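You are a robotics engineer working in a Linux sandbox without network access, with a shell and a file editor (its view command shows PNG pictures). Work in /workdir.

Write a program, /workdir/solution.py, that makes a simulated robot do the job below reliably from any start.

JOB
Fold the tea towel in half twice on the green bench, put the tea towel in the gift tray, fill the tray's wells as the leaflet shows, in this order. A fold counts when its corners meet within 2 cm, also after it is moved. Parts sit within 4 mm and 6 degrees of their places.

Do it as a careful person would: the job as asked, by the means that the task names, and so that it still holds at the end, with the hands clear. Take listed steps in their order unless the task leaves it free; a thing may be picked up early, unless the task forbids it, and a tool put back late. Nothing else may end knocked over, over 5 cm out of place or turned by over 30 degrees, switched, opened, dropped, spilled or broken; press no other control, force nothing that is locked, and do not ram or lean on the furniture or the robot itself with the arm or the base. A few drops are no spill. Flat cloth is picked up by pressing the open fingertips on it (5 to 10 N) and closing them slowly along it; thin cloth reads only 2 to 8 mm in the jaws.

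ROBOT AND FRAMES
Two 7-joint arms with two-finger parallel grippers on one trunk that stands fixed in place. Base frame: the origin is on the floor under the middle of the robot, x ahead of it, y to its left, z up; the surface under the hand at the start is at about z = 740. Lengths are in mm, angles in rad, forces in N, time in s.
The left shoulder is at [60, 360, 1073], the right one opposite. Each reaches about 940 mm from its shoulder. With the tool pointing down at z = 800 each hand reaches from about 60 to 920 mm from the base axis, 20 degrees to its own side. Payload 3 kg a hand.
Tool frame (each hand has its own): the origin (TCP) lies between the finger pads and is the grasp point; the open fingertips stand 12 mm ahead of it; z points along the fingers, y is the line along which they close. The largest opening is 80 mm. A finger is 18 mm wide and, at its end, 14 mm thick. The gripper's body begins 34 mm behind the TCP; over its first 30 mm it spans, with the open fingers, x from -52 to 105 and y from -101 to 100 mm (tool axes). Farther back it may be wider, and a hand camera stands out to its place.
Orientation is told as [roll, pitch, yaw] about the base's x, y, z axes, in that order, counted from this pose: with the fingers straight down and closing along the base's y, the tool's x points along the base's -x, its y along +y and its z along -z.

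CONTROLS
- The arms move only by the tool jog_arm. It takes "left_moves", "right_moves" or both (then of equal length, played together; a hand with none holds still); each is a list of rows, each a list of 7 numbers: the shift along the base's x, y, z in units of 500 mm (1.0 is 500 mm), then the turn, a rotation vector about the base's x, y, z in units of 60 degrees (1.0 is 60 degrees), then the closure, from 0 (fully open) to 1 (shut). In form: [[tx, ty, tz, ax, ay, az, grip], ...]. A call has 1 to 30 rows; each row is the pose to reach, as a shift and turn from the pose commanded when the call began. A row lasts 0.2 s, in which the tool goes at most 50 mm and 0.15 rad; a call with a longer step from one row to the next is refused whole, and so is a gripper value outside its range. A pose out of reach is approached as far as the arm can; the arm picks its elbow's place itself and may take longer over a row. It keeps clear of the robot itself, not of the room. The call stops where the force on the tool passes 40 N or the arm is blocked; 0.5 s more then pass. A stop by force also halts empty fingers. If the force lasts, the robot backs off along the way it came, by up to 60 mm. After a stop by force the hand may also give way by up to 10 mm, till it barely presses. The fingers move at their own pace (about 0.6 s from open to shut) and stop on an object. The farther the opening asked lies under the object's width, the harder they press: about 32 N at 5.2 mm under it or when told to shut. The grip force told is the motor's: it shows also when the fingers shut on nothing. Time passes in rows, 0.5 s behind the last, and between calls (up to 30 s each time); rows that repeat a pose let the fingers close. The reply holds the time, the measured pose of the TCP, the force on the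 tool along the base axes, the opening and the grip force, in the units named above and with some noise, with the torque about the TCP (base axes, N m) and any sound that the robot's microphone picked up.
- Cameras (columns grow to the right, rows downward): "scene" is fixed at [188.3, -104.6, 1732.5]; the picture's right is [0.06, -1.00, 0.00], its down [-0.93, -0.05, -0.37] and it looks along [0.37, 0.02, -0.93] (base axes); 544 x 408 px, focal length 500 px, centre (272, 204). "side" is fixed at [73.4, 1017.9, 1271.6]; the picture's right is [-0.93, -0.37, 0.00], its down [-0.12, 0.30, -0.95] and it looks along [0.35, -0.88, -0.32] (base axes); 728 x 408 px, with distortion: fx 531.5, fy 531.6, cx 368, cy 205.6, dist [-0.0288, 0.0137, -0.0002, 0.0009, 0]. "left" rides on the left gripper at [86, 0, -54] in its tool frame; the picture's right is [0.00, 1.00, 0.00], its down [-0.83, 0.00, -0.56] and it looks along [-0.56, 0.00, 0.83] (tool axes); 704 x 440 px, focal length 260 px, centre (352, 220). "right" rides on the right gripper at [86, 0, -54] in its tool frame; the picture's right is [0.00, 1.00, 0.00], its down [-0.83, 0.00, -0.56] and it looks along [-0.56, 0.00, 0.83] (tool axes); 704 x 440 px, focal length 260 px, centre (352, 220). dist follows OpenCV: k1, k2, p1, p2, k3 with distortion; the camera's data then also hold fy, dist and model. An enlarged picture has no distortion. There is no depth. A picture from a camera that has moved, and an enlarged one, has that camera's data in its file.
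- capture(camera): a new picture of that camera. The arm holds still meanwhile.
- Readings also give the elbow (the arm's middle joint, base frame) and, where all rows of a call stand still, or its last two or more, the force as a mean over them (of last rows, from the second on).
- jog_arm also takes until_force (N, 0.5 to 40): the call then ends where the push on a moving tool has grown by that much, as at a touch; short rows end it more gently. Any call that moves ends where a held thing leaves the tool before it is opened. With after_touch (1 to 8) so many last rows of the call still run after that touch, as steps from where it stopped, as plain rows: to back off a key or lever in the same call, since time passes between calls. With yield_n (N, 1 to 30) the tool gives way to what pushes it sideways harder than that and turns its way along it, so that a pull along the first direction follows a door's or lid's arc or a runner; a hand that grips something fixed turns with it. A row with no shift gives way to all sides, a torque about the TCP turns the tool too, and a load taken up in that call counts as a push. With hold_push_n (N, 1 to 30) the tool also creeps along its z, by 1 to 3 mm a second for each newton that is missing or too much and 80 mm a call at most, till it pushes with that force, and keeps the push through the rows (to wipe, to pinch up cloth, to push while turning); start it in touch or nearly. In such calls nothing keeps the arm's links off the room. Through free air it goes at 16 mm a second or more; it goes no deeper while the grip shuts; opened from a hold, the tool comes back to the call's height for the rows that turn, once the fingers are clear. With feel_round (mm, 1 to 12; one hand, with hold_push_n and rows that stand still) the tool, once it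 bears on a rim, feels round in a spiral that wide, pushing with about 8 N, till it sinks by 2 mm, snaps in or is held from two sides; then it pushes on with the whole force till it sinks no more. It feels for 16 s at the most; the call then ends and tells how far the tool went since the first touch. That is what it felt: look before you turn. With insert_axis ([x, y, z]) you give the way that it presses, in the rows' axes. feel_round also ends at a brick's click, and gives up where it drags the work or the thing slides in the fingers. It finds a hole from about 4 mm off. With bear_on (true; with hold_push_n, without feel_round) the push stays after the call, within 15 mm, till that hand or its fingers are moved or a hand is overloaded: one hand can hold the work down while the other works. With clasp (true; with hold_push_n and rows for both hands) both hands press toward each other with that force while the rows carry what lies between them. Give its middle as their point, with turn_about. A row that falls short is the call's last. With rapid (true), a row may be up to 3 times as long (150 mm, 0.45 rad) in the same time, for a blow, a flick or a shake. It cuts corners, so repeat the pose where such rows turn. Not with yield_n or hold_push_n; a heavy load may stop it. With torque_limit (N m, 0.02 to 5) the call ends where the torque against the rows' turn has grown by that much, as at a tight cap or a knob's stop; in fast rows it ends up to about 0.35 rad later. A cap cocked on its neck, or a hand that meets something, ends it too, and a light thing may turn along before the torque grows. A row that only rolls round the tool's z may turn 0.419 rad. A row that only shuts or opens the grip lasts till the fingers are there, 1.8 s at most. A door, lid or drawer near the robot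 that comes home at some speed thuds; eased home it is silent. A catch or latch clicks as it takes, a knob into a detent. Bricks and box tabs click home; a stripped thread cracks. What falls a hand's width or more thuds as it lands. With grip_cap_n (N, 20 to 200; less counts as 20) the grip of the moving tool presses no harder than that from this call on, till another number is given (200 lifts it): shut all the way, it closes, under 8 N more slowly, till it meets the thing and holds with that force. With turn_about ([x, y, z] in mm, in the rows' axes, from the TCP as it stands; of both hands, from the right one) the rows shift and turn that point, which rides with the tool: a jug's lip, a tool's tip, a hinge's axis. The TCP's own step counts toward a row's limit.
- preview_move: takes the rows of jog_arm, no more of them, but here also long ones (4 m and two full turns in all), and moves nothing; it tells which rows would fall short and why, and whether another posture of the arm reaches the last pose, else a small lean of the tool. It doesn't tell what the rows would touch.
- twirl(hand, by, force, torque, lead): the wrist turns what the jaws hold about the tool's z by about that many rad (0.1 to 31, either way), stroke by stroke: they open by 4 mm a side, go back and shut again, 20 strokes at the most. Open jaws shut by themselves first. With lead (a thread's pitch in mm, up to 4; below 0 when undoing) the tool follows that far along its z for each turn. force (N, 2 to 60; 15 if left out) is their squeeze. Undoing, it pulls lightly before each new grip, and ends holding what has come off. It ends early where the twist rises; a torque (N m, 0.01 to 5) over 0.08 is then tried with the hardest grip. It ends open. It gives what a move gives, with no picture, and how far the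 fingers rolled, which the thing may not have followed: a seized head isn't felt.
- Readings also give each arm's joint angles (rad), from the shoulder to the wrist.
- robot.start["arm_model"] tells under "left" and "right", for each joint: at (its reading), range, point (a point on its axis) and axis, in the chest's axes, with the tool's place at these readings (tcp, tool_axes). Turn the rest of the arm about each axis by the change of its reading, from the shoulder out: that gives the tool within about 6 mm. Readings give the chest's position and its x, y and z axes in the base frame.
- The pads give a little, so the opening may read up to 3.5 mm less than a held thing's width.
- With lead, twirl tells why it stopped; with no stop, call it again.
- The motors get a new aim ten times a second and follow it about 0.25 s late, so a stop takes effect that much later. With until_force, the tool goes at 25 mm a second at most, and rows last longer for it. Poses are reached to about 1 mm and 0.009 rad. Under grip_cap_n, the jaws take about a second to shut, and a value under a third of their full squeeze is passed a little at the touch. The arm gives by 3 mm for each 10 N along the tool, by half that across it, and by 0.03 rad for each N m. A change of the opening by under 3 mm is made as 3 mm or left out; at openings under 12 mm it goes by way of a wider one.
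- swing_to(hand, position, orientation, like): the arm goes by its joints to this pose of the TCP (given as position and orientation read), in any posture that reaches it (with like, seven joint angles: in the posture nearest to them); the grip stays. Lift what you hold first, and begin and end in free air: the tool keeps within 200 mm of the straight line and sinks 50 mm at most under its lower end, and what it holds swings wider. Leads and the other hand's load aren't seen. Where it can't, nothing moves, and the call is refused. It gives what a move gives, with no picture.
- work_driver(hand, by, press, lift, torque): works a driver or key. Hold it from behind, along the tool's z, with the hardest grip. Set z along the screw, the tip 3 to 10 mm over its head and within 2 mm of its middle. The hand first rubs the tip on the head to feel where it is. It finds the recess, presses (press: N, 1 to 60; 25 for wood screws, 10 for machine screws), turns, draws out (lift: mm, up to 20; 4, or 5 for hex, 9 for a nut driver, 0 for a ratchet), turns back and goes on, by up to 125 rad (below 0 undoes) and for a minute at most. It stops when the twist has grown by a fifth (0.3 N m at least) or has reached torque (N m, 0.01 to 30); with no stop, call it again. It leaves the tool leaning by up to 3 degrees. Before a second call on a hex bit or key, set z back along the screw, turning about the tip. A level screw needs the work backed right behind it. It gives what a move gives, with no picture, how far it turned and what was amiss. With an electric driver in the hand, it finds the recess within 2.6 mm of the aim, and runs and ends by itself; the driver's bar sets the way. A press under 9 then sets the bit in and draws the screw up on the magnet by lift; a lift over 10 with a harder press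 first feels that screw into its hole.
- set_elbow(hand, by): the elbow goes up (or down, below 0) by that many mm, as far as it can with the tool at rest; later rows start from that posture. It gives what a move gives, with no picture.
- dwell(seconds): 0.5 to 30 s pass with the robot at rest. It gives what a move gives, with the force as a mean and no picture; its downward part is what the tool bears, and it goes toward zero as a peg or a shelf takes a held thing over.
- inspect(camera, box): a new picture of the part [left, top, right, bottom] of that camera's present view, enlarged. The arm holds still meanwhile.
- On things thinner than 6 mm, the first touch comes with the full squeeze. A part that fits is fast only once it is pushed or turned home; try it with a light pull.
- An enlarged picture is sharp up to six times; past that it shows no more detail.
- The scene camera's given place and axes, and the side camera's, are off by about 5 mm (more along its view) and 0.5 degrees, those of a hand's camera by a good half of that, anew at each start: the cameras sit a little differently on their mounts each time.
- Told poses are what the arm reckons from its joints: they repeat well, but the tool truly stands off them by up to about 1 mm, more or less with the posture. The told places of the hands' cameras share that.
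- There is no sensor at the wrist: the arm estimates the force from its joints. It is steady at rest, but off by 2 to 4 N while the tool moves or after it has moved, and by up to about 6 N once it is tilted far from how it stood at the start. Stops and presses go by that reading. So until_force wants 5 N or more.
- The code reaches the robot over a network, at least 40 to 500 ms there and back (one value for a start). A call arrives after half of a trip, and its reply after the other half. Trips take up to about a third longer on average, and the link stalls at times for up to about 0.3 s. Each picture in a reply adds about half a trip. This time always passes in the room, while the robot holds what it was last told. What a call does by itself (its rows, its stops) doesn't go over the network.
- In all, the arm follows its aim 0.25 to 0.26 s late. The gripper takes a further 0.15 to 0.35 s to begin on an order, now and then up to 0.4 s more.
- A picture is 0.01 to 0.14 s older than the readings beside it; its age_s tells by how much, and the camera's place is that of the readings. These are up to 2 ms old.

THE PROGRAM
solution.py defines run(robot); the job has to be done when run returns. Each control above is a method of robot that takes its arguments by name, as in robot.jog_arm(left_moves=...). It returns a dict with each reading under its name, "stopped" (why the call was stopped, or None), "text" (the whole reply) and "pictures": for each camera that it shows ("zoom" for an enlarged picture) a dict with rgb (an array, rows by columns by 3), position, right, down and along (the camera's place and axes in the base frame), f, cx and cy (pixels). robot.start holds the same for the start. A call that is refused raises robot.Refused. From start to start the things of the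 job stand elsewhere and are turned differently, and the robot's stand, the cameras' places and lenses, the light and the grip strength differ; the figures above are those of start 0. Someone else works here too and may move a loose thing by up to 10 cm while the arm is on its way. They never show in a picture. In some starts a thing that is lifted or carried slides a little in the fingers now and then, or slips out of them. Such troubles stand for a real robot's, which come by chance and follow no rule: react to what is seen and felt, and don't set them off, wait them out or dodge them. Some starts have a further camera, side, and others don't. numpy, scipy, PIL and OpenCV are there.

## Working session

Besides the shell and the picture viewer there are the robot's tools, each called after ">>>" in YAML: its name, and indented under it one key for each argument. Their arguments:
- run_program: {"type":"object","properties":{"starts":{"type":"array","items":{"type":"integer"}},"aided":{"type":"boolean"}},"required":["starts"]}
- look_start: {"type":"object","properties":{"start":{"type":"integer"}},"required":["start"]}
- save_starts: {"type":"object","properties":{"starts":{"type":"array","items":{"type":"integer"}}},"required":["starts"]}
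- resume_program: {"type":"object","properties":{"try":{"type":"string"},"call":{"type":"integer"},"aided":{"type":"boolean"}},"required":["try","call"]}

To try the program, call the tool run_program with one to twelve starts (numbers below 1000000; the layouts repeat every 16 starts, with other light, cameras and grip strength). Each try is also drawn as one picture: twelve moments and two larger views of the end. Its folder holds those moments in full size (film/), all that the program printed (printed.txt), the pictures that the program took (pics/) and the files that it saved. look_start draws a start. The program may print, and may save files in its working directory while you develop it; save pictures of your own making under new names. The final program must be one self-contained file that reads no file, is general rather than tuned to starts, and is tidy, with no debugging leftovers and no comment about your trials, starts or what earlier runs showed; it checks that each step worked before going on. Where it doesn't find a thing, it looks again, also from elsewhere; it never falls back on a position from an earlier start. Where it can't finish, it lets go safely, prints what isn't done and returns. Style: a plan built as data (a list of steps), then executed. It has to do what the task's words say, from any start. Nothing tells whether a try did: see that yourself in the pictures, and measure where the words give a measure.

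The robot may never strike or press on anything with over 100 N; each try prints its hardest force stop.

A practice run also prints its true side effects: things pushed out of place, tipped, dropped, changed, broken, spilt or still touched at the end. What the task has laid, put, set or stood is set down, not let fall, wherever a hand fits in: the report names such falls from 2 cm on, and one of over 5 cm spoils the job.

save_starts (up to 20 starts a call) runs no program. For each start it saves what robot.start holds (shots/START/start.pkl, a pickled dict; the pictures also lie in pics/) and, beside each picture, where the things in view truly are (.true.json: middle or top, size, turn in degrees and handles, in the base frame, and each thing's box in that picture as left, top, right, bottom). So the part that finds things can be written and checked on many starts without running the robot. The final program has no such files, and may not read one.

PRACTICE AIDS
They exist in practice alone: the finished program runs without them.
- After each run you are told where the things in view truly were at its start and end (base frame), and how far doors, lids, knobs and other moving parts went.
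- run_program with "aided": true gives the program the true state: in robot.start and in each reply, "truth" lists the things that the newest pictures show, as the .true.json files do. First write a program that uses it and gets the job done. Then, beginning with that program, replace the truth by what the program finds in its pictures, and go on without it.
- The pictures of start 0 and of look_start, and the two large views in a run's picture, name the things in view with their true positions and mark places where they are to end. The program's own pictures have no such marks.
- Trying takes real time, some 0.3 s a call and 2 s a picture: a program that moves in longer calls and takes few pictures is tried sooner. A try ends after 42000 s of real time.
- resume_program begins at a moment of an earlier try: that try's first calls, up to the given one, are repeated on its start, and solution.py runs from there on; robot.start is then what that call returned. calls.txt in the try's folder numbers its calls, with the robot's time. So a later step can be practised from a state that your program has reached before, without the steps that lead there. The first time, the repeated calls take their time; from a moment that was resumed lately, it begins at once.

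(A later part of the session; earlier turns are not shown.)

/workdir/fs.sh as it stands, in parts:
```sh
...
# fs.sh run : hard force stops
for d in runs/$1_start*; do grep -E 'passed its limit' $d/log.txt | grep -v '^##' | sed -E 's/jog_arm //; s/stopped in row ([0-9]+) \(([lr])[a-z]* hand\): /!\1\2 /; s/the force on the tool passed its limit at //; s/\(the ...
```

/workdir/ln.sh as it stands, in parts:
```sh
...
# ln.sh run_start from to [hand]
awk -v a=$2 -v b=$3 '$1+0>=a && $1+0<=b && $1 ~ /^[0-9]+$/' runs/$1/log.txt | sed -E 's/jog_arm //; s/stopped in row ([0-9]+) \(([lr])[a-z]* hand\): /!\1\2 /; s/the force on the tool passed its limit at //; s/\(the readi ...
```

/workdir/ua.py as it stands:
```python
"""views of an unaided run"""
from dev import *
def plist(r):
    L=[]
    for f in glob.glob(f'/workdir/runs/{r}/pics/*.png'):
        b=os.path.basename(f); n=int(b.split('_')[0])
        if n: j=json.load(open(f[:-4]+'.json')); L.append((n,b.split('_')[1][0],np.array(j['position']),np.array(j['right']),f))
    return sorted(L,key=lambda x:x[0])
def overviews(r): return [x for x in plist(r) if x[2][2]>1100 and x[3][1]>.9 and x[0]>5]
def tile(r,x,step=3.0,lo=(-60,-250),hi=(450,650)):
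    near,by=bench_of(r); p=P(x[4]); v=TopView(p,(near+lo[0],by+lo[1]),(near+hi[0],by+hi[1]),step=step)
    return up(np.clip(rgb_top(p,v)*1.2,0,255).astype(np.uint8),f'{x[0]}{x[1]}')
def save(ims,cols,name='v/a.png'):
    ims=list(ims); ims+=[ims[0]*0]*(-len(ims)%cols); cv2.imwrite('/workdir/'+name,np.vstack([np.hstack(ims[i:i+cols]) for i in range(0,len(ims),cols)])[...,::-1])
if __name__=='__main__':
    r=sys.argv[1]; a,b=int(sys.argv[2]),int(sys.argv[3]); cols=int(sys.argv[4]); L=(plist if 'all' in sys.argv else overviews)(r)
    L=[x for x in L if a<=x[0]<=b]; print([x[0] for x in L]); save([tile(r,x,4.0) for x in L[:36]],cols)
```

View /workdir/v/a.png

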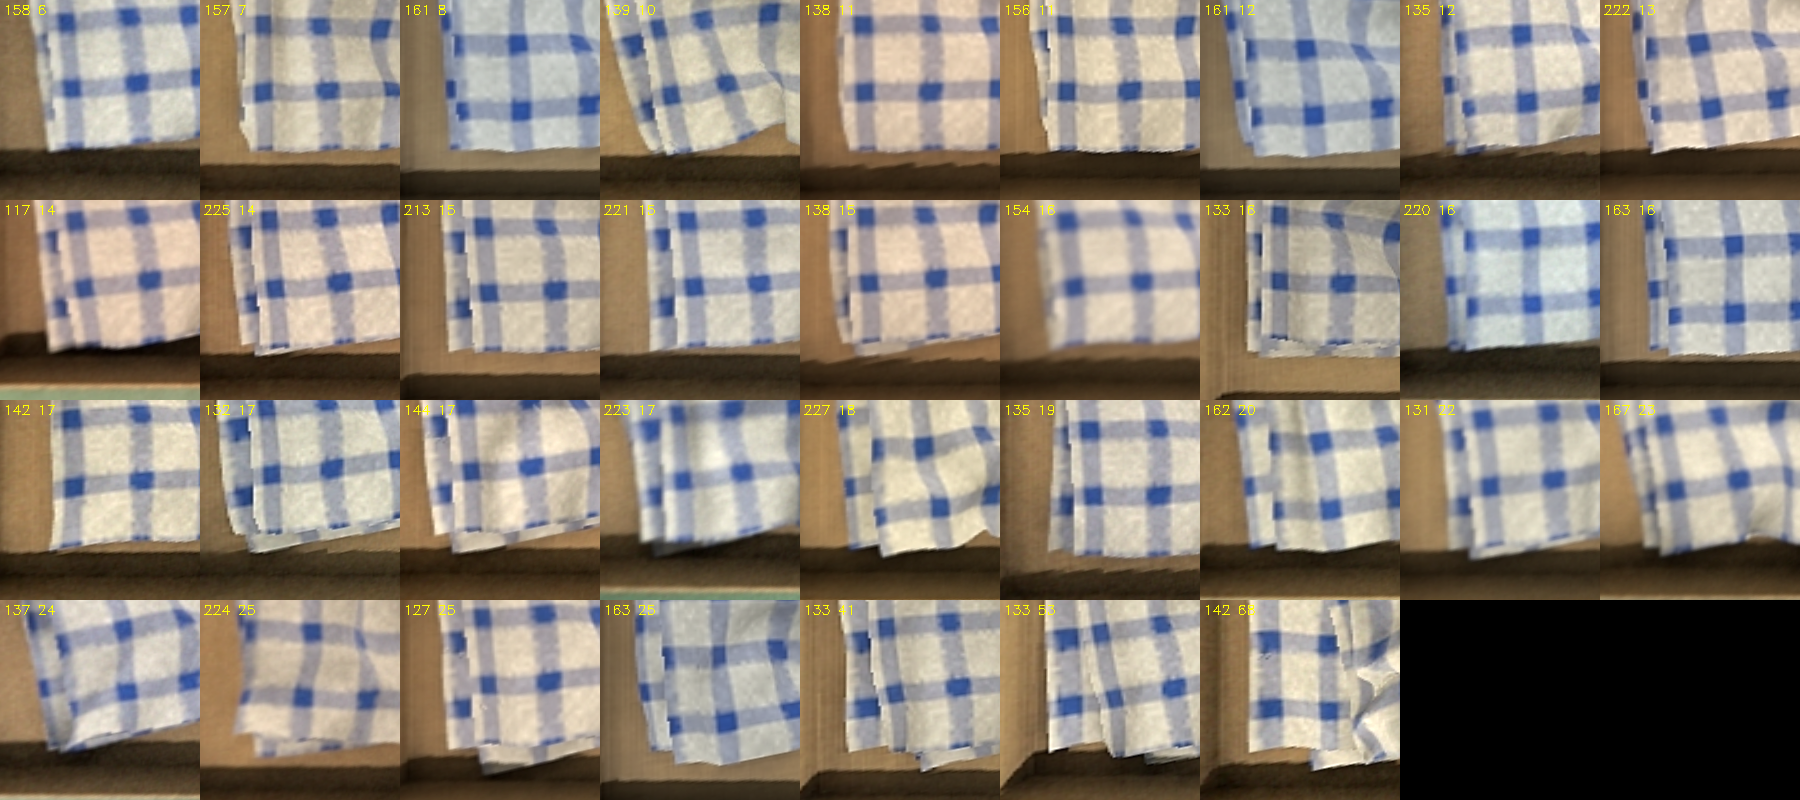

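```bash
cd /workdir; grep -l "bring.*held thing left" runs/1[0-9][0-9]_*/log.txt; grep -h -B2 "bring.*held thing left" runs/1[56][0-9]_*/log.txt | sed 's/| l [^|]*//; s/; the commanded[^|]*//' | cut -c1-200; grep -H "lower" runs/16[0-6]_*/log.txt | grep '##' | awk '{n=$(NF-2); c[n]++; if ($(NF-1)>3||$(NF-1)<-3) print $1,$(NF-2),$(NF-1),$NF} END{for(k in c) print k,c[k]}' | sed 's/runs.//; s/.log.txt:##//'; sed -n 1,25p src/c_parts.py; sed -n 36,48p runs/169_start226/calls.txt | tr '\n' ';'; ls runs/169_start226/film; python ua.py 169_start229 395 1100 9
```

```text
runs/120_start84/log.txt
runs/162_start118/log.txt
runs/166_start121/log.txt
535 jog_arm fill_well>seat>bring t=1285  | r [600 -430 893] F[-2 1 4] w54.5 J-0.1,0.3,-0.0,0.0,-0.1
536 jog_arm seat>bring>set_jaws t=1287  | r [600 -430 893] F[-2 1 4] w31.7 J-0.1,0.3,-0.0,0.0,-0.1
537 jog_arm fill_well>seat>bring t=1288 stopped in row 3 (right hand): the held thing left the tool| r [597 -428 937] F[-1 0 2] w0.0 J-0.1,0.2,-0.0,0.0,-0.1
--
41 jog_arm clear_bench>set_aside>bring t=93  | r [805 -438 889] F[0 -1 1] w55.0 J-0.1,0.8,-0.0,0.0,-0.1
42 jog_arm set_aside>bring>set_jaws t=95  | r [805 -438 889] F[0 -1 1] w31.5 J-0.1,0.8,-0.0,0.0,-0.1
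43 jog_arm clear_bench>set_aside>bring t=99 stopped in row 19 (right hand): the held thing left the tool| r [562 -649 896] F[0 -0 -1] w0.0 J-0.4,0.3,-0.1,0.1,-0.5
162_start115 cup -4.1 up48
162_start116 cup 7.3 up17
162_start122 cup 17.8 up48
162_start122 cup 17.7 up48
162_start122 cup 16.5 up48
162_start122 cup 17.3 up48
162_start122 cup 17.7 up48
162_start122 cup 18.0 up48
162_start122 cup 17.4 up48
162_start122 cup 18.0 up48
162_start122 cup 17.7 up48
162_start122 cup 17.5 up48
162_start122 cup 17.7 up48
162_start122 cup 16.5 up48
162_start122 cup 17.5 up48
162_start122 cup 17.4 up48
162_start122 cup 16.8 up48
162_start122 cup 17.0 up48
162_start122 cup 21.5 up48
163_start128 cup 6.7 up7
163_start130 flask 7.1 up7
163_start130 cup 5.8 up7
163_start133 tin 7.0 up7
163_start135 cup 17.9 up48
163_start135 cup 17.5 up48
163_start135 cup 17.5 up48
163_start135 cup 16.7 up48
163_start135 cup 19.0 up48
163_start135 cup 18.0 up48
163_start135 cup 17.0 up48
163_start135 cup 17.4 up48
163_start135 cup 16.8 up48
163_start137 cup 4.4 up48
164_start122 cup 10.8 up48
164_start122 flask 7.6 up7
164_start122 flask 5.6 up7
164_start122 0.11, -0.1] 30.8
164_start122 flask 6.5 up7
164_start122 -0.27, -0.06] 30.8
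164_start135 flask 6.3 up7
164_start135 flask 6.0 up7
164_start135 flask 6.5 up7
164_start135 0.0, -0.15] 31.2
165_start156 tin 13.1 up48
165_start161 tin 28.4 up48
165_start161 tin 8.6 up48
165_start167 cup 17.3 up48
166_start133 flask 7.0 up7
166_start133 cup 3.4 up7
166_start133 cup 3.2 up7
-0.1, 1
tin 77
flask 83
0.0, 1
0.11, 1
cup 164
0.07, 1
-0.27, 2


# ---------------------------------------------------------------- the parts and the tray

# A part is known by its round top: that circle's radius, its height and its colour.
Kind = namedtuple('Kind', 'name radius height girth colour')
Part = namedtuple('Part', 'kind xy foot')

FLASK = Kind('pocket flask', 16.4, 159.0, 24.5,
             lambda v: (np.abs(v.green - 0.02) < 0.09) & (np.abs(v.blue) < 0.15) & (v.light > -0.3))
TIN = Kind('tea tin', 21.4, 68.7, 21.5, lambda v: (v.blue < -0.7) & (v.green > 0.17) | (v.light > 0.55))
CUP = Kind('copper cup', 24.6, 60.0, 25.5, lambda v: (v.green < 0.13) & (v.blue < 0.15))

# The leaflet: with the wells on the right they hold, from the far end, these parts.
LEAFLET = (FLASK, TIN, CUP, CUP)
WELL_RADII = (24.7, 21.1, 22.0, 22.0)
WELL_PITCH = 68.0
TRAY_FLOOR, WELL_RIM, TRAY_RIM = BENCH + 4, BENCH + 25, BENCH + 35


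def find_circle(picture, near, z, radius, colour=None, within=12.0):
    """The middle of a level circle that lies close to a place, or None."""
    view = TopView(picture, near - radius - within - 8, near + radius + within + 8, z, 0.7)
    score = view.circles(radius) * (np.linalg.norm(view.xy - near, axis=-1) < within)
    peak = np.maximum(score - 0.8 * score.max(), 0)
36 62.2 s capture;37 69.4 s jog_arm;38 71.4 s jog_arm;39 71.4 s capture;40 72.8 s jog_arm;41 74.8 s jog_arm;42 76.5 s jog_arm;43 80.9 s jog_arm;44 82.2 s jog_arm;45 83.4 s jog_arm;46 85.0 s jog_arm;47 85.8 s jog_arm;48 86.9 s jog_arm;00_0s.png
01_52s.png
02_136s.png
03_237s.png
04_384s.png
05_604s.png
06_924s.png
07_1140s.png
08_1408s.png
09_1739s.png
10_2376s.png
11_2752s.png
[409, 423, 468, 487, 500, 506, 517, 531, 542, 559, 566, 585, 598, 611, 617, 628, 643, 654, 666, 673, 692, 706, 718, 724, 735, 749, 792, 823, 854, 876, 890, 932, 967, 1001, 1007, 1033, 1052, 1064, 1071, 1084, 1088, 1092, 1096]
```

View /workdir/v/a.png

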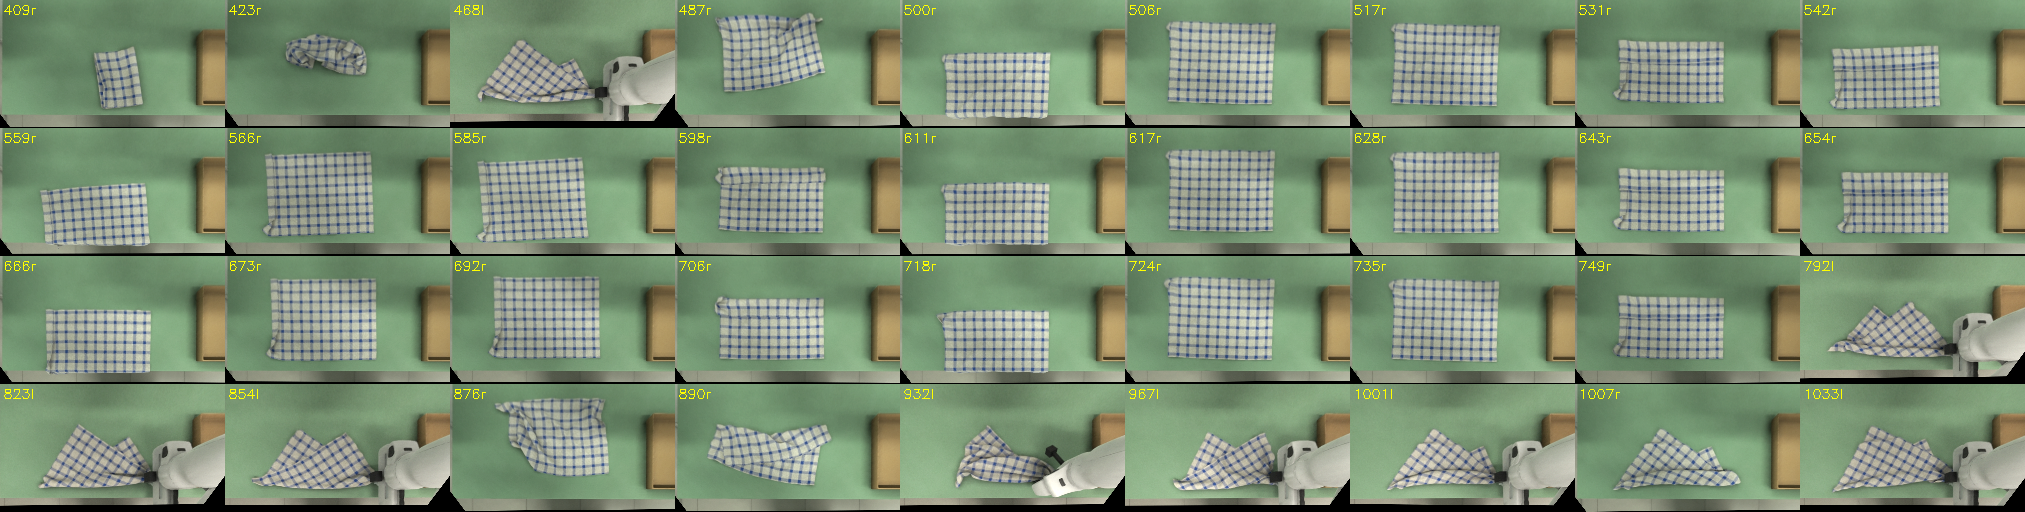

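```bash
cd /workdir; ls; wc -l src/*.py; cat src/g_fold.py
```

```text
__pycache__
ch.py
circ.py
cl.py
common.py
cv2_.py
cv_.py
cz.py
d2.py
d3.py
d4.py
d5.py
d6.py
d7.py
data
dev.py
ds.py
e1.py
e2.py
ed.py
exp
fk.py
fl.py
fo.sh
fs.sh
fst.py
k2.py
kin.py
l2.py
l3.py
l4.py
lay.py
lf.py
lg.sh
lk.py
lk2.py
ll.py
ln.sh
ly.py
mk.sh
mock.py
ne.py
old
pc.py
pics
pk.py
pl.py
pv.sh
raw.py
rk.py
rs.sh
runs
rz.py
sh.py
shots
show.sh
solution.py
sq.py
src
start0
sv.py
sv2.py
t1.py
t2.py
tf.py
th.py
tp.py
tq.py
tq2.py
tv.py
tw.py
two.sh
u2.py
u3.py
u4.py
u5.py
u6.py
u7.py
u8.py
u9.py
ua.py
uc.py
up.py
v
views.py
zm.py
  246 src/a_base.py
  141 src/b_see.py
  123 src/c_parts.py
  155 src/d_cloth.py
   61 src/e_cell.py
  571 src/f_job.py
  119 src/g_fold.py
  280 src/h_pack.py
  145 src/i_plan.py
 1841 total


class Folder:
    """Makes the two folds and takes the packet to the tray."""

    BITES = vec(42, 35)     # how much of the side the near and the far hand rake up

    def __init__(self, towel):
        self.towel, self.cell, self.arms = towel, towel.cell, towel.arms
        self.crease = vec(max(self.cell.near + 230, 555), max(towel.tray_side, -150) + SHORT / 2 + 52)

    def middle_line(self, outline, inset):
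        """The hands over both ends of the line that halves the towel's length, the right one in front."""
        middle, axis, _, width = outline.box()
        front, back = (np.mean(outline.edges(middle + out * (width / 2 - 50), axis), axis=0)
                       for out in (across(axis), -across(axis)))
        line = unit(back - front)
        front, back = outline.edges(front, line)
        return Pair.through(front + inset * line, back - inset * line)

    def along_side(self, outline, axis, depths, insets):
        """The near and the far end of a line that runs this deep inside the side that faces the tray."""
        middle, axis = outline.box()[0], axis * math.copysign(1, axis[0])
        inwards, ends = across(axis), []
        for out, depth, inset in zip((-axis, axis), depths, insets):
            side = outline.edges(middle + 80 * out, inwards)[0]
            ends.append(outline.edges(side + 26 * inwards, out)[1] + (depth - 26) * inwards - inset * out)
        return ends

    def fold_once(self, outline):
        """Lifted by both ends of its middle line, the towel hangs in halves; so it is laid down again."""
        towel, pair = self.towel, self.middle_line(outline, 24)
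        towel.come_down(pair, 40)
        towel.take_hold(HANDS)
        towel.over_the_edge(pair, self.crease[1], LONG / 2 - 13)
        towel.draw_in(pair.at(*self.crease))
        return towel.overview(self.crease - (40, 0))

    def take_side(self, outline, slack):
        """Rakes up the side that faces the tray; tells where the hands are and where they have to lay it."""
        towel, inwards = self.towel, outline.box()[1]
        spots = self.along_side(outline, across(inwards), (self.BITES - 8) / 2, (20, 22))
        ends = [outline.edges(spot, inwards, 20)[1] - (bite - 3) * inwards for spot, bite in zip(spots, self.BITES)]
        pair = Pair.through(*spots, 0.2)
        self.arms.opening.update(right=self.BITES[0] + 8, left=self.BITES[1] + 8)
        towel.come_down(pair, None, -0.02)
        if not (towel.rake(inwards) and 3.7 - 0.2 * slack < self.arms.width('right') < 10.5):
            self.arms.set_jaws(40, *HANDS)
            self.arms.rise(60, *HANDS)
            towel.part(pair)
            raise Trouble('the fingers have not got both layers of the side')
        return pair._replace(middle=pair.middle + 23 * inwards), Pair.through(*ends, pair.lean).closer(-1)

    def fold_again(self, outline, slack):
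        """Turns one side over onto the other."""
        towel, (pair, end) = self.towel, self.take_side(outline, slack)
        towel.follow(pair.poses(70, -45), pair.poses(105, -norm(end.middle - pair.middle) / 2, 0.1), step=30)
        towel.follow(end.poses(70, 45, 0.3), end.poses(22, 0, 0.35), step=20, rest=1)
        towel.check_hold(*HANDS)
        self.arms.set_jaws(40, *HANDS)
        towel.follow(end.poses(22, -14, 0.2), end.poses(35, -26, 0.2), end.poses(80, -36),
                     step=10, within=40, opening=80)
        self.stroke_down(end)
        towel.part(end)
        return towel.packet(end.middle - (0, 60), BENCH)

    def stroke_down(self, pair):
        """One finger of each hand pins the packet while the other strokes its open side flat."""
        self.towel.follow(*(pair.poses(high, 16, -0.015) for high in (60, 22, 10)), rest=1, opening=0, within=20)
        stroke = [(-pair.forwards * max(0, gap - 5) / 2, gap) for gap in np.linspace(10, 70, 12)]
        self.towel.press(dict.fromkeys(HANDS, stroke), 9.0)
        self.arms.rise(50, *HANDS)

    def draw_near(self, outline):
        """Slides the packet towards the tray where its closed corner is a long reach for the right hand."""
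        near, far = self.along_side(outline, outline.box()[1], (30, 30), (0, 0))
        way = vec(0, farthest_left(far[0] + 30, REACH - 10) - far[1])
        if way[1] > -10:
            return outline
        self.cell.travel(opening=80, right=pose((near + far) / 2, TOUCH + 10, angle_of(far - near) + math.pi / 2))
        self.towel.press({'right': [(way * part, 80) for part in np.linspace(0.05, 1, 20)]}, 6.0)
        self.arms.rise(50, 'right')
        return self.towel.packet(outline.middle + way, BENCH)

    def plough(self, pair):
        """A finger of the left hand runs along under the lifted fold and stands it up between the jaws."""
        for deeper in 0, 7, 14:
            for entry in 65, 55, 45, 30:
                stations = (entry, 70, -11), (entry, 16, -11), (entry - 5, 16, 20 + deeper), (13, 16, 27 + deeper)
                way = [pair.closer(by).poses(high, ahead, 0.25)['left'] for by, high, ahead in stations]
                if self.arms.can_follow('left', way):
                    break
            self.arms.go(step=12, rest=1, left=way)
            self.towel.clasp('left', pair.closer(13).poses(9, deeper - 9)['left'])
            if self.arms.width('left') > FOUR_SHEETS:
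                return
            self.towel.let_go('left')
        raise Trouble('the fold does not come between the fingers')

    def put_in_tray(self, outline, tray):
        """Takes it by the fold, the closed corner first, and draws it in over the tray's wall."""
        towel, outline = self.towel, self.draw_near(outline)
        pair = Pair.through(*self.along_side(outline, outline.box()[1], (25, 25), (25, 20))[::-1], 0.25)
        towel.come_down(pair, 60)
        self.arms.move(opening=80, left=pair.poses(70)['left'])
        towel.take_hold(['right'], FOUR_SHEETS)
        self.arms.go(step=8, rest=2, right=at_height(self.arms.aim['right'], TOUCH + 85))
        towel.check_hold('right')
        self.plough(pair)
        pair = pair.closer(4)
        end = pair.at(*tray.compartment, angle_of(tray.along) + math.pi)
        towel.follow(pair.poses(65, -15), end.poses(70, 100, 0.2), end.poses(60, 20, 0.2), end.poses(36, -55, 0.2),
                     end.poses(26, -38, 0.2), step=20, within=20)
        towel.check_hold(*HANDS)
        self.arms.set_jaws(40, *HANDS)
        self.arms.move(step=30, **{hand: [end.poses(50, -55, 0.2)[hand], end.poses(high, -45)[hand]]
                                   for hand, high in zip(HANDS, (100, 200))})
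        self.arms.move(left=[shifted(self.arms.aim['left'], *by * end.forwards, dz) for by, dz in ((120, 0), (300, 80))])
        return towel.packet(tray.compartment, TRAY_FLOOR)
```

```bash
cd /workdir; cat src/d_cloth.py src/i_plan.py
```

```text
# ---------------------------------------------------------------- the towel's outline

LONG, SHORT = 450.0, 320.0      # the towel's sides
TWO_SHEETS = 1.65               # the least that a pleat reads in the jaws
FOUR_SHEETS = 3.25              # and a pleat of two layers
CHECK = 39.0                    # from stripe to stripe
BLUNT = 0.21                    # the bluntness from which on a corner is surely turned up or under


class Outline:
    """The towel's silhouette on the bench."""

    def __init__(self, view):
        self.view, self.mask = view, np.pad(view.towel()[1:-1, 1:-1], 1)
        self.points = view.xy[self.mask]
        if len(self.points) * view.step ** 2 < 1200:
            raise Trouble('the towel is not in view')
        self.area = len(self.points) * view.step ** 2
        self.depth = ndimage.distance_transform_edt(self.mask) * view.step
        self.middle = self.points.mean(axis=0)

    def thickest(self):
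        score = self.depth[self.mask] - 0.3 * np.linalg.norm(self.points - self.middle, axis=1)
        return self.points[np.argmax(score)]

    def tip(self, outwards, around=None, within=90.0):
        """The sharp point that reaches farthest outwards, and the way into the cloth from it."""
        angle = 2 * math.pi * self.view.share(self.mask, 40)
        rim = self.mask & (self.depth < 1.5 * self.view.step)
        if around is not None:
            rim &= np.linalg.norm(self.view.xy - around, axis=-1) < within
        if rim.sum() < 10:
            raise Trouble('no corner of the towel is where it should lie')
        score = self.view.xy[rim] @ outwards - 70 * np.maximum(angle[rim], 1.2) - 25 * angle[rim]
        tip = self.view.xy[rim][np.argmax(score)]
        close = self.points[np.linalg.norm(self.points - tip, axis=1) < 70]
        return tip, unit(close.mean(axis=0) - tip)

    def fill(self, tip, radius=45.0):
        """The angle that the cloth takes up around a tip."""
        close = np.linalg.norm(self.points - tip, axis=1) < radius
        return 2 * close.sum() * self.view.step ** 2 / radius ** 2

    def cross_section(self, spot, direction):
        """The middle and half the width of the cloth along a line through spot."""
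        steps = np.arange(70.0)
        runs = [np.argmin(np.append(self.view.at(self.mask, spot + side * steps[:, None] * direction), False))
                for side in (1, -1)]
        return spot + direction * np.clip((runs[0] - runs[1]) / 2, -15, 15), sum(runs) / 2

    def edges(self, spot, direction, band=30.0):
        """The two places where a band through spot leaves the cloth, the one ahead last."""
        steps = np.arange(-LONG, LONG, 0.5)
        lines = spot + np.linspace(-band / 2, band / 2, 15)[:, None, None] * across(direction)
        inside = self.view.at(self.mask, lines + steps[:, None] * direction)
        if not inside.any(axis=1).all():
            raise Trouble('the towel does not lie as expected')
        return (spot + steps[inside.argmax(axis=1)].mean() * direction,
                spot + steps[::-1][inside[:, ::-1].argmax(axis=1)].mean() * direction)

    def stripes(self, spot, radius, angles):
        """The strength and the phase of the check's wave around a spot, in each of these directions."""
        offsets = self.view.xy - spot
        weights = np.exp(-2 * (offsets ** 2).sum(axis=-1) / radius ** 2) * (self.depth > 4)
        close = weights > 0.02
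        if close.sum() < 50:
            raise Trouble('the towel does not lie as expected')
        weights, blue = weights[close] / weights[close].sum(), self.view.blue[close]
        blue = blue - weights @ blue
        waves = np.exp(2j * math.pi / CHECK * offsets[close] @ [np.cos(angles), np.sin(angles)])
        return weights * blue @ waves / math.sqrt(weights @ blue ** 2)

    def weave(self, spot):
        """The direction of the stripes around a spot, up to a quarter turn."""
        angles = np.arange(90) * math.pi / 90
        return angles[np.argmax(np.abs(self.stripes(spot, 50, angles)).reshape(2, 45).sum(axis=0))]

    def box(self):
        """Middle, long axis (pointing left), length and width of the box around it."""
        middle, (a, b), degrees = cv2.minAreaRect(self.points.astype(np.float32))
        angle = math.radians(degrees) + (0 if a >= b else math.pi / 2)
        return vec(*middle), heading(nearest_turn(angle, math.pi / 2, math.pi)), max(a, b), min(a, b)

    def packet_axes(self):
        """Middle of the twice folded towel, the way along its fold to the far end and the way to its open side."""
        middle, axis = self.box()[:2]
        along = axis * math.copysign(1, axis[0])
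        return middle, along, across(along)

    def corner(self, outwards, around=None):
        """The middle of what reaches farthest outwards, be it sharp or blunt."""
        points = self.points if around is None else self.points[np.linalg.norm(self.points - around, axis=1) < 80]
        if len(points) < 50:
            raise Trouble('no corner of the towel is where it should lie')
        return points[points @ outwards > (points @ outwards).max() - 3].mean(axis=0)

    def bisectors(self):
        """Out through the near right, near left, far left and far right corner."""
        axis = self.box()[1]
        return [unit(a * axis + b * across(axis)) for a, b in ((-1, 1), (1, 1), (1, -1), (-1, -1))]

    def corners(self):
        return np.array([self.corner(outwards) for outwards in self.bisectors()])

    def bluntness(self, corner):
        """How much wider the angle at a corner is than at one that lies open."""
        return self.fill(corner, 30) - 2.22

    def lies_flat(self, slack):
        """Whether it lies across the bench with its full sides and diagonals and with square corners."""
        corners = self.corners()
        sides = np.linalg.norm(corners - np.roll(corners, -1, axis=0), axis=1)
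        diagonals = np.linalg.norm(corners[:2] - corners[2:], axis=1)
        return (self.area > 0.99 * LONG * SHORT and abs(self.box()[1][0]) < 0.3
                and np.abs(sides - (LONG, SHORT, LONG, SHORT) - 5).max() < 14 + slack
                and diagonals.mean() > math.hypot(LONG, SHORT) - 6.5
                and max(map(self.bluntness, corners)) < BLUNT)

    def lies_face_up(self):
        """The check sits off the middle of the flat towel, and the back shows it mirrored."""
        middle, axis = self.box()[:2]
        return np.angle(self.stripes(middle, LONG, angle_of(axis) + vec(0, math.pi / 2))).prod() < 0

    def pattern(self, ways, insets):
        """The check's waves at the spot that lies so far inside the two edges from which these ways lead."""
        spot = self.middle
        for way in *ways, ways[0]:
            spot = self.edges(spot, way, 20)[0] + 30 * way
        return self.stripes(spot + (vec(*insets) - 30) @ ways, 65, vec(*map(angle_of, ways)))

    def top_layer_shift(self, flat):
        """How far the packet's top corner, which was the flat towel's near right one, is from its place."""
        axis, (_, along, out) = flat.box()[1], self.packet_axes()
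        waves = self.pattern((along, -out), (56, 66)) / flat.pattern((axis, -across(axis)), (54, 56))
        return norm(np.angle(waves)) * CHECK / (2 * math.pi)

    def is_neat_packet(self, slack):
        """Whether no layer sticks out at the open end and the top layer's stripes run on to the edges."""
        middle, along, out = self.packet_axes()
        angles = angle_of(along) + np.linspace(-0.1, 0.1, 9)
        lengthwise, crosswise = (np.abs(self.stripes(middle - 40 * along, 140, angles + turn)).max() + 0.012 * slack
                                 for turn in (0, math.pi / 2))
        return (math.dist(*self.edges(middle - 85 * along, out, 20)) < SHORT / 2 + 11.5 + slack
                and math.dist(*self.edges(middle + 55 * out, along, 20)) < LONG / 2 + 7 + slack
                and lengthwise > 0.335 and crosswise > 0.315)

    def lies_folded(self):
        _, _, length, width = self.box()
        return 0.82 * length * width < self.area < 0.58 * LONG * SHORT and length < SHORT + 40

    def whole(self):
        """Whether the picture goes on all round the towel."""
        return (self.view.grow(self.mask, 6) & ~self.view.seen).sum() * self.view.step ** 2 < 300


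FOLDINGS = 10           # how often the towel is folded afresh at the most
MARGIN = 9.0            # by which the checks on a fold are at first stricter than need be


class Job:
    """The steps of the plan; each one looks before it acts and checks what it has done."""

    def __init__(self, robot):
        self.cell = Cell(robot)
        self.packer, self.fetcher = Packer(self.cell), Fetcher(self.cell)
        self.towel = self.spreader = self.folder = self.flat = self.outline = self.relief = None
        self.attempts = 0       # at the second fold

    def look_round(self):
        self.cell.survey()
        self.packer.calibrate(self.take_stock().tray)

    def take_stock(self):
        self.relief = self.packer.survey()
        return self.relief

    def is_in_the_way(self, part):
        depth, y = part.xy[0] - self.cell.near, part.xy[1]
        return (y > self.towel.right_y - 150 or y > self.towel.tray_side - 60 and depth < 440
                or part.kind is FLASK and depth < 430 and y > self.relief.tray.compartment[1] - 200
                or (part.kind is TIN or norm(part.xy - SHOULDER['right']) > REACH + 30) and not self.is_aside(part))

    def is_aside(self, part):
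        return part.xy[1] < self.relief.tray.corners()[:, 1].min() - 70

    def make_room(self, parts, urgent):
        if not (self.packer.set_aside(self.relief, parts, urgent) or self.fetcher.bring_nearer(self.relief, parts)):
            raise Trouble('the hands have no room to stand a part aside')

    def clear_bench(self):
        for _ in range(2 * len(LEAFLET)):
            relief = self.take_stock()
            self.towel = Towel(self.cell, relief.tray)
            if not any(map(self.is_in_the_way, relief.parts)):
                break
            self.make_room([part for part in relief.parts if not self.is_aside(part)], self.is_in_the_way)
        self.spreader, self.folder = Spreader(self.towel), Folder(self.towel)

    def spread(self):
        self.flat = self.spreader.spread()

    def fold_once(self):
        self.outline = self.folder.fold_once(self.flat)
        self.check_size('the first fold', SHORT, LONG / 2)

    def fold_again(self):
        self.attempts += 1
        self.outline = self.folder.fold_again(self.outline, self.slack())
        self.check_packet('the second fold', BENCH, self.slack())

    def slack(self):
        """The checks keep a margin to what the job allows: a refolded towel gets some of it, the last attempt all."""
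        if self.attempts >= FOLDINGS or self.cell.arms.time() > PATIENCE - 450:
            return MARGIN
        return float(np.clip(self.attempts - 2, 0, 5))

    def check_size(self, move, length, width):
        seen = self.outline.box()[2:]
        if not (-10 < seen[0] - length < 35 and -25 < seen[1] - width < 30):
            raise Trouble(f'after {move} the towel measures {seen[0]:.0f} by {seen[1]:.0f} mm')

    def check_packet(self, move, floor, slack):
        self.check_size(move, LONG / 2, SHORT / 2)
        if not self.outline.is_neat_packet(slack) or self.outline.top_layer_shift(self.flat) > 9 + slack / 3:
            raise Trouble(f'after {move} the corners do not meet')
        height = self.towel.corner_height(self.outline, floor)
        if height > 17.5 + slack / 4:
            raise Trouble(f'after {move} a corner stands {height:.0f} mm high')

    def put_in_tray(self):
        self.outline = self.folder.put_in_tray(self.towel.packet(self.outline.middle, BENCH), self.relief.tray)
        self.check_packet('the move to the tray', TRAY_FLOOR, MARGIN)
        if not self.relief.tray.encloses(self.outline.points):
            raise Trouble("the towel lies over the tray's wall")
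        self.relief = None

    def fill_well(self, well):
        relief, kind = self.relief or self.take_stock(), LEAFLET[well]
        for _ in range(3):
            if relief.is_filled(well):
                return
            parts = [part for part in relief.loose_parts() if part.kind is kind]
            if not parts:
                raise Trouble(f'no {kind.name} stands on the bench')
            errands = [self.packer.plan(relief, part, relief.tray.wells[well], TRAY_FLOOR) for part in parts]
            if any(errands):
                self.packer.seat(relief, min(filter(None, errands), key=Errand.lifting), well)
            else:
                crowd = [part for part in relief.loose_parts() if norm(part.xy - parts[0].xy) < 160]
                self.make_room(crowd, lambda part: part.kind is not kind)
            relief = self.take_stock()
        if not relief.is_filled(well):
            raise Trouble(f'the {kind.name} does not stand in its well')

    def let_go(self):
        """Puts down whatever is held and takes the hands clear."""
        self.relief = None
        self.packer.put_back()
        self.fetcher.put_back()
        if self.towel:
            self.towel.put_down()
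        self.cell.rest(*HANDS)


# What a step is for, what it does, how many steps to go back where it fails, and how often.
Step = namedtuple('Step', 'goal action back tries')

PLAN = [
    Step('find the bench and the tray', Job.look_round, 0, 3),
    Step('stand the parts clear of the folding place', Job.clear_bench, 0, 6),
    Step('spread the towel', Job.spread, 0, 4),
    Step('fold the towel in half', Job.fold_once, 1, 12),
    Step('fold the towel in half again', Job.fold_again, 2, FOLDINGS),
    Step('find the tray again', Job.take_stock, 0, 3),
    Step('put the towel in the tray', Job.put_in_tray, 4, 5),
    *(Step(f'stand the {kind.name} in well {well + 1}', functools.partial(Job.fill_well, well=well), 0, 6)
      for well, kind in enumerate(LEAFLET)),
    Step('take the hands clear', Job.let_go, 0, 1),
]


def run(robot):
    job, failures, at = Job(robot), Counter(), 0
    while at < len(PLAN):
        step = PLAN[at]
        try:
            step.action(job)
            at += 1
        except (Trouble, robot.Refused) as trouble:
            print(f'Could not {step.goal}: {trouble}.')
            with contextlib.suppress(robot.Refused):
                job.let_go()
            failures[at] += 1
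            if failures[at] == step.tries:
                print('Not done:', '; '.join(step.goal for step in PLAN[at:]))
                return
            at -= step.back
    print('The job is done.')
```

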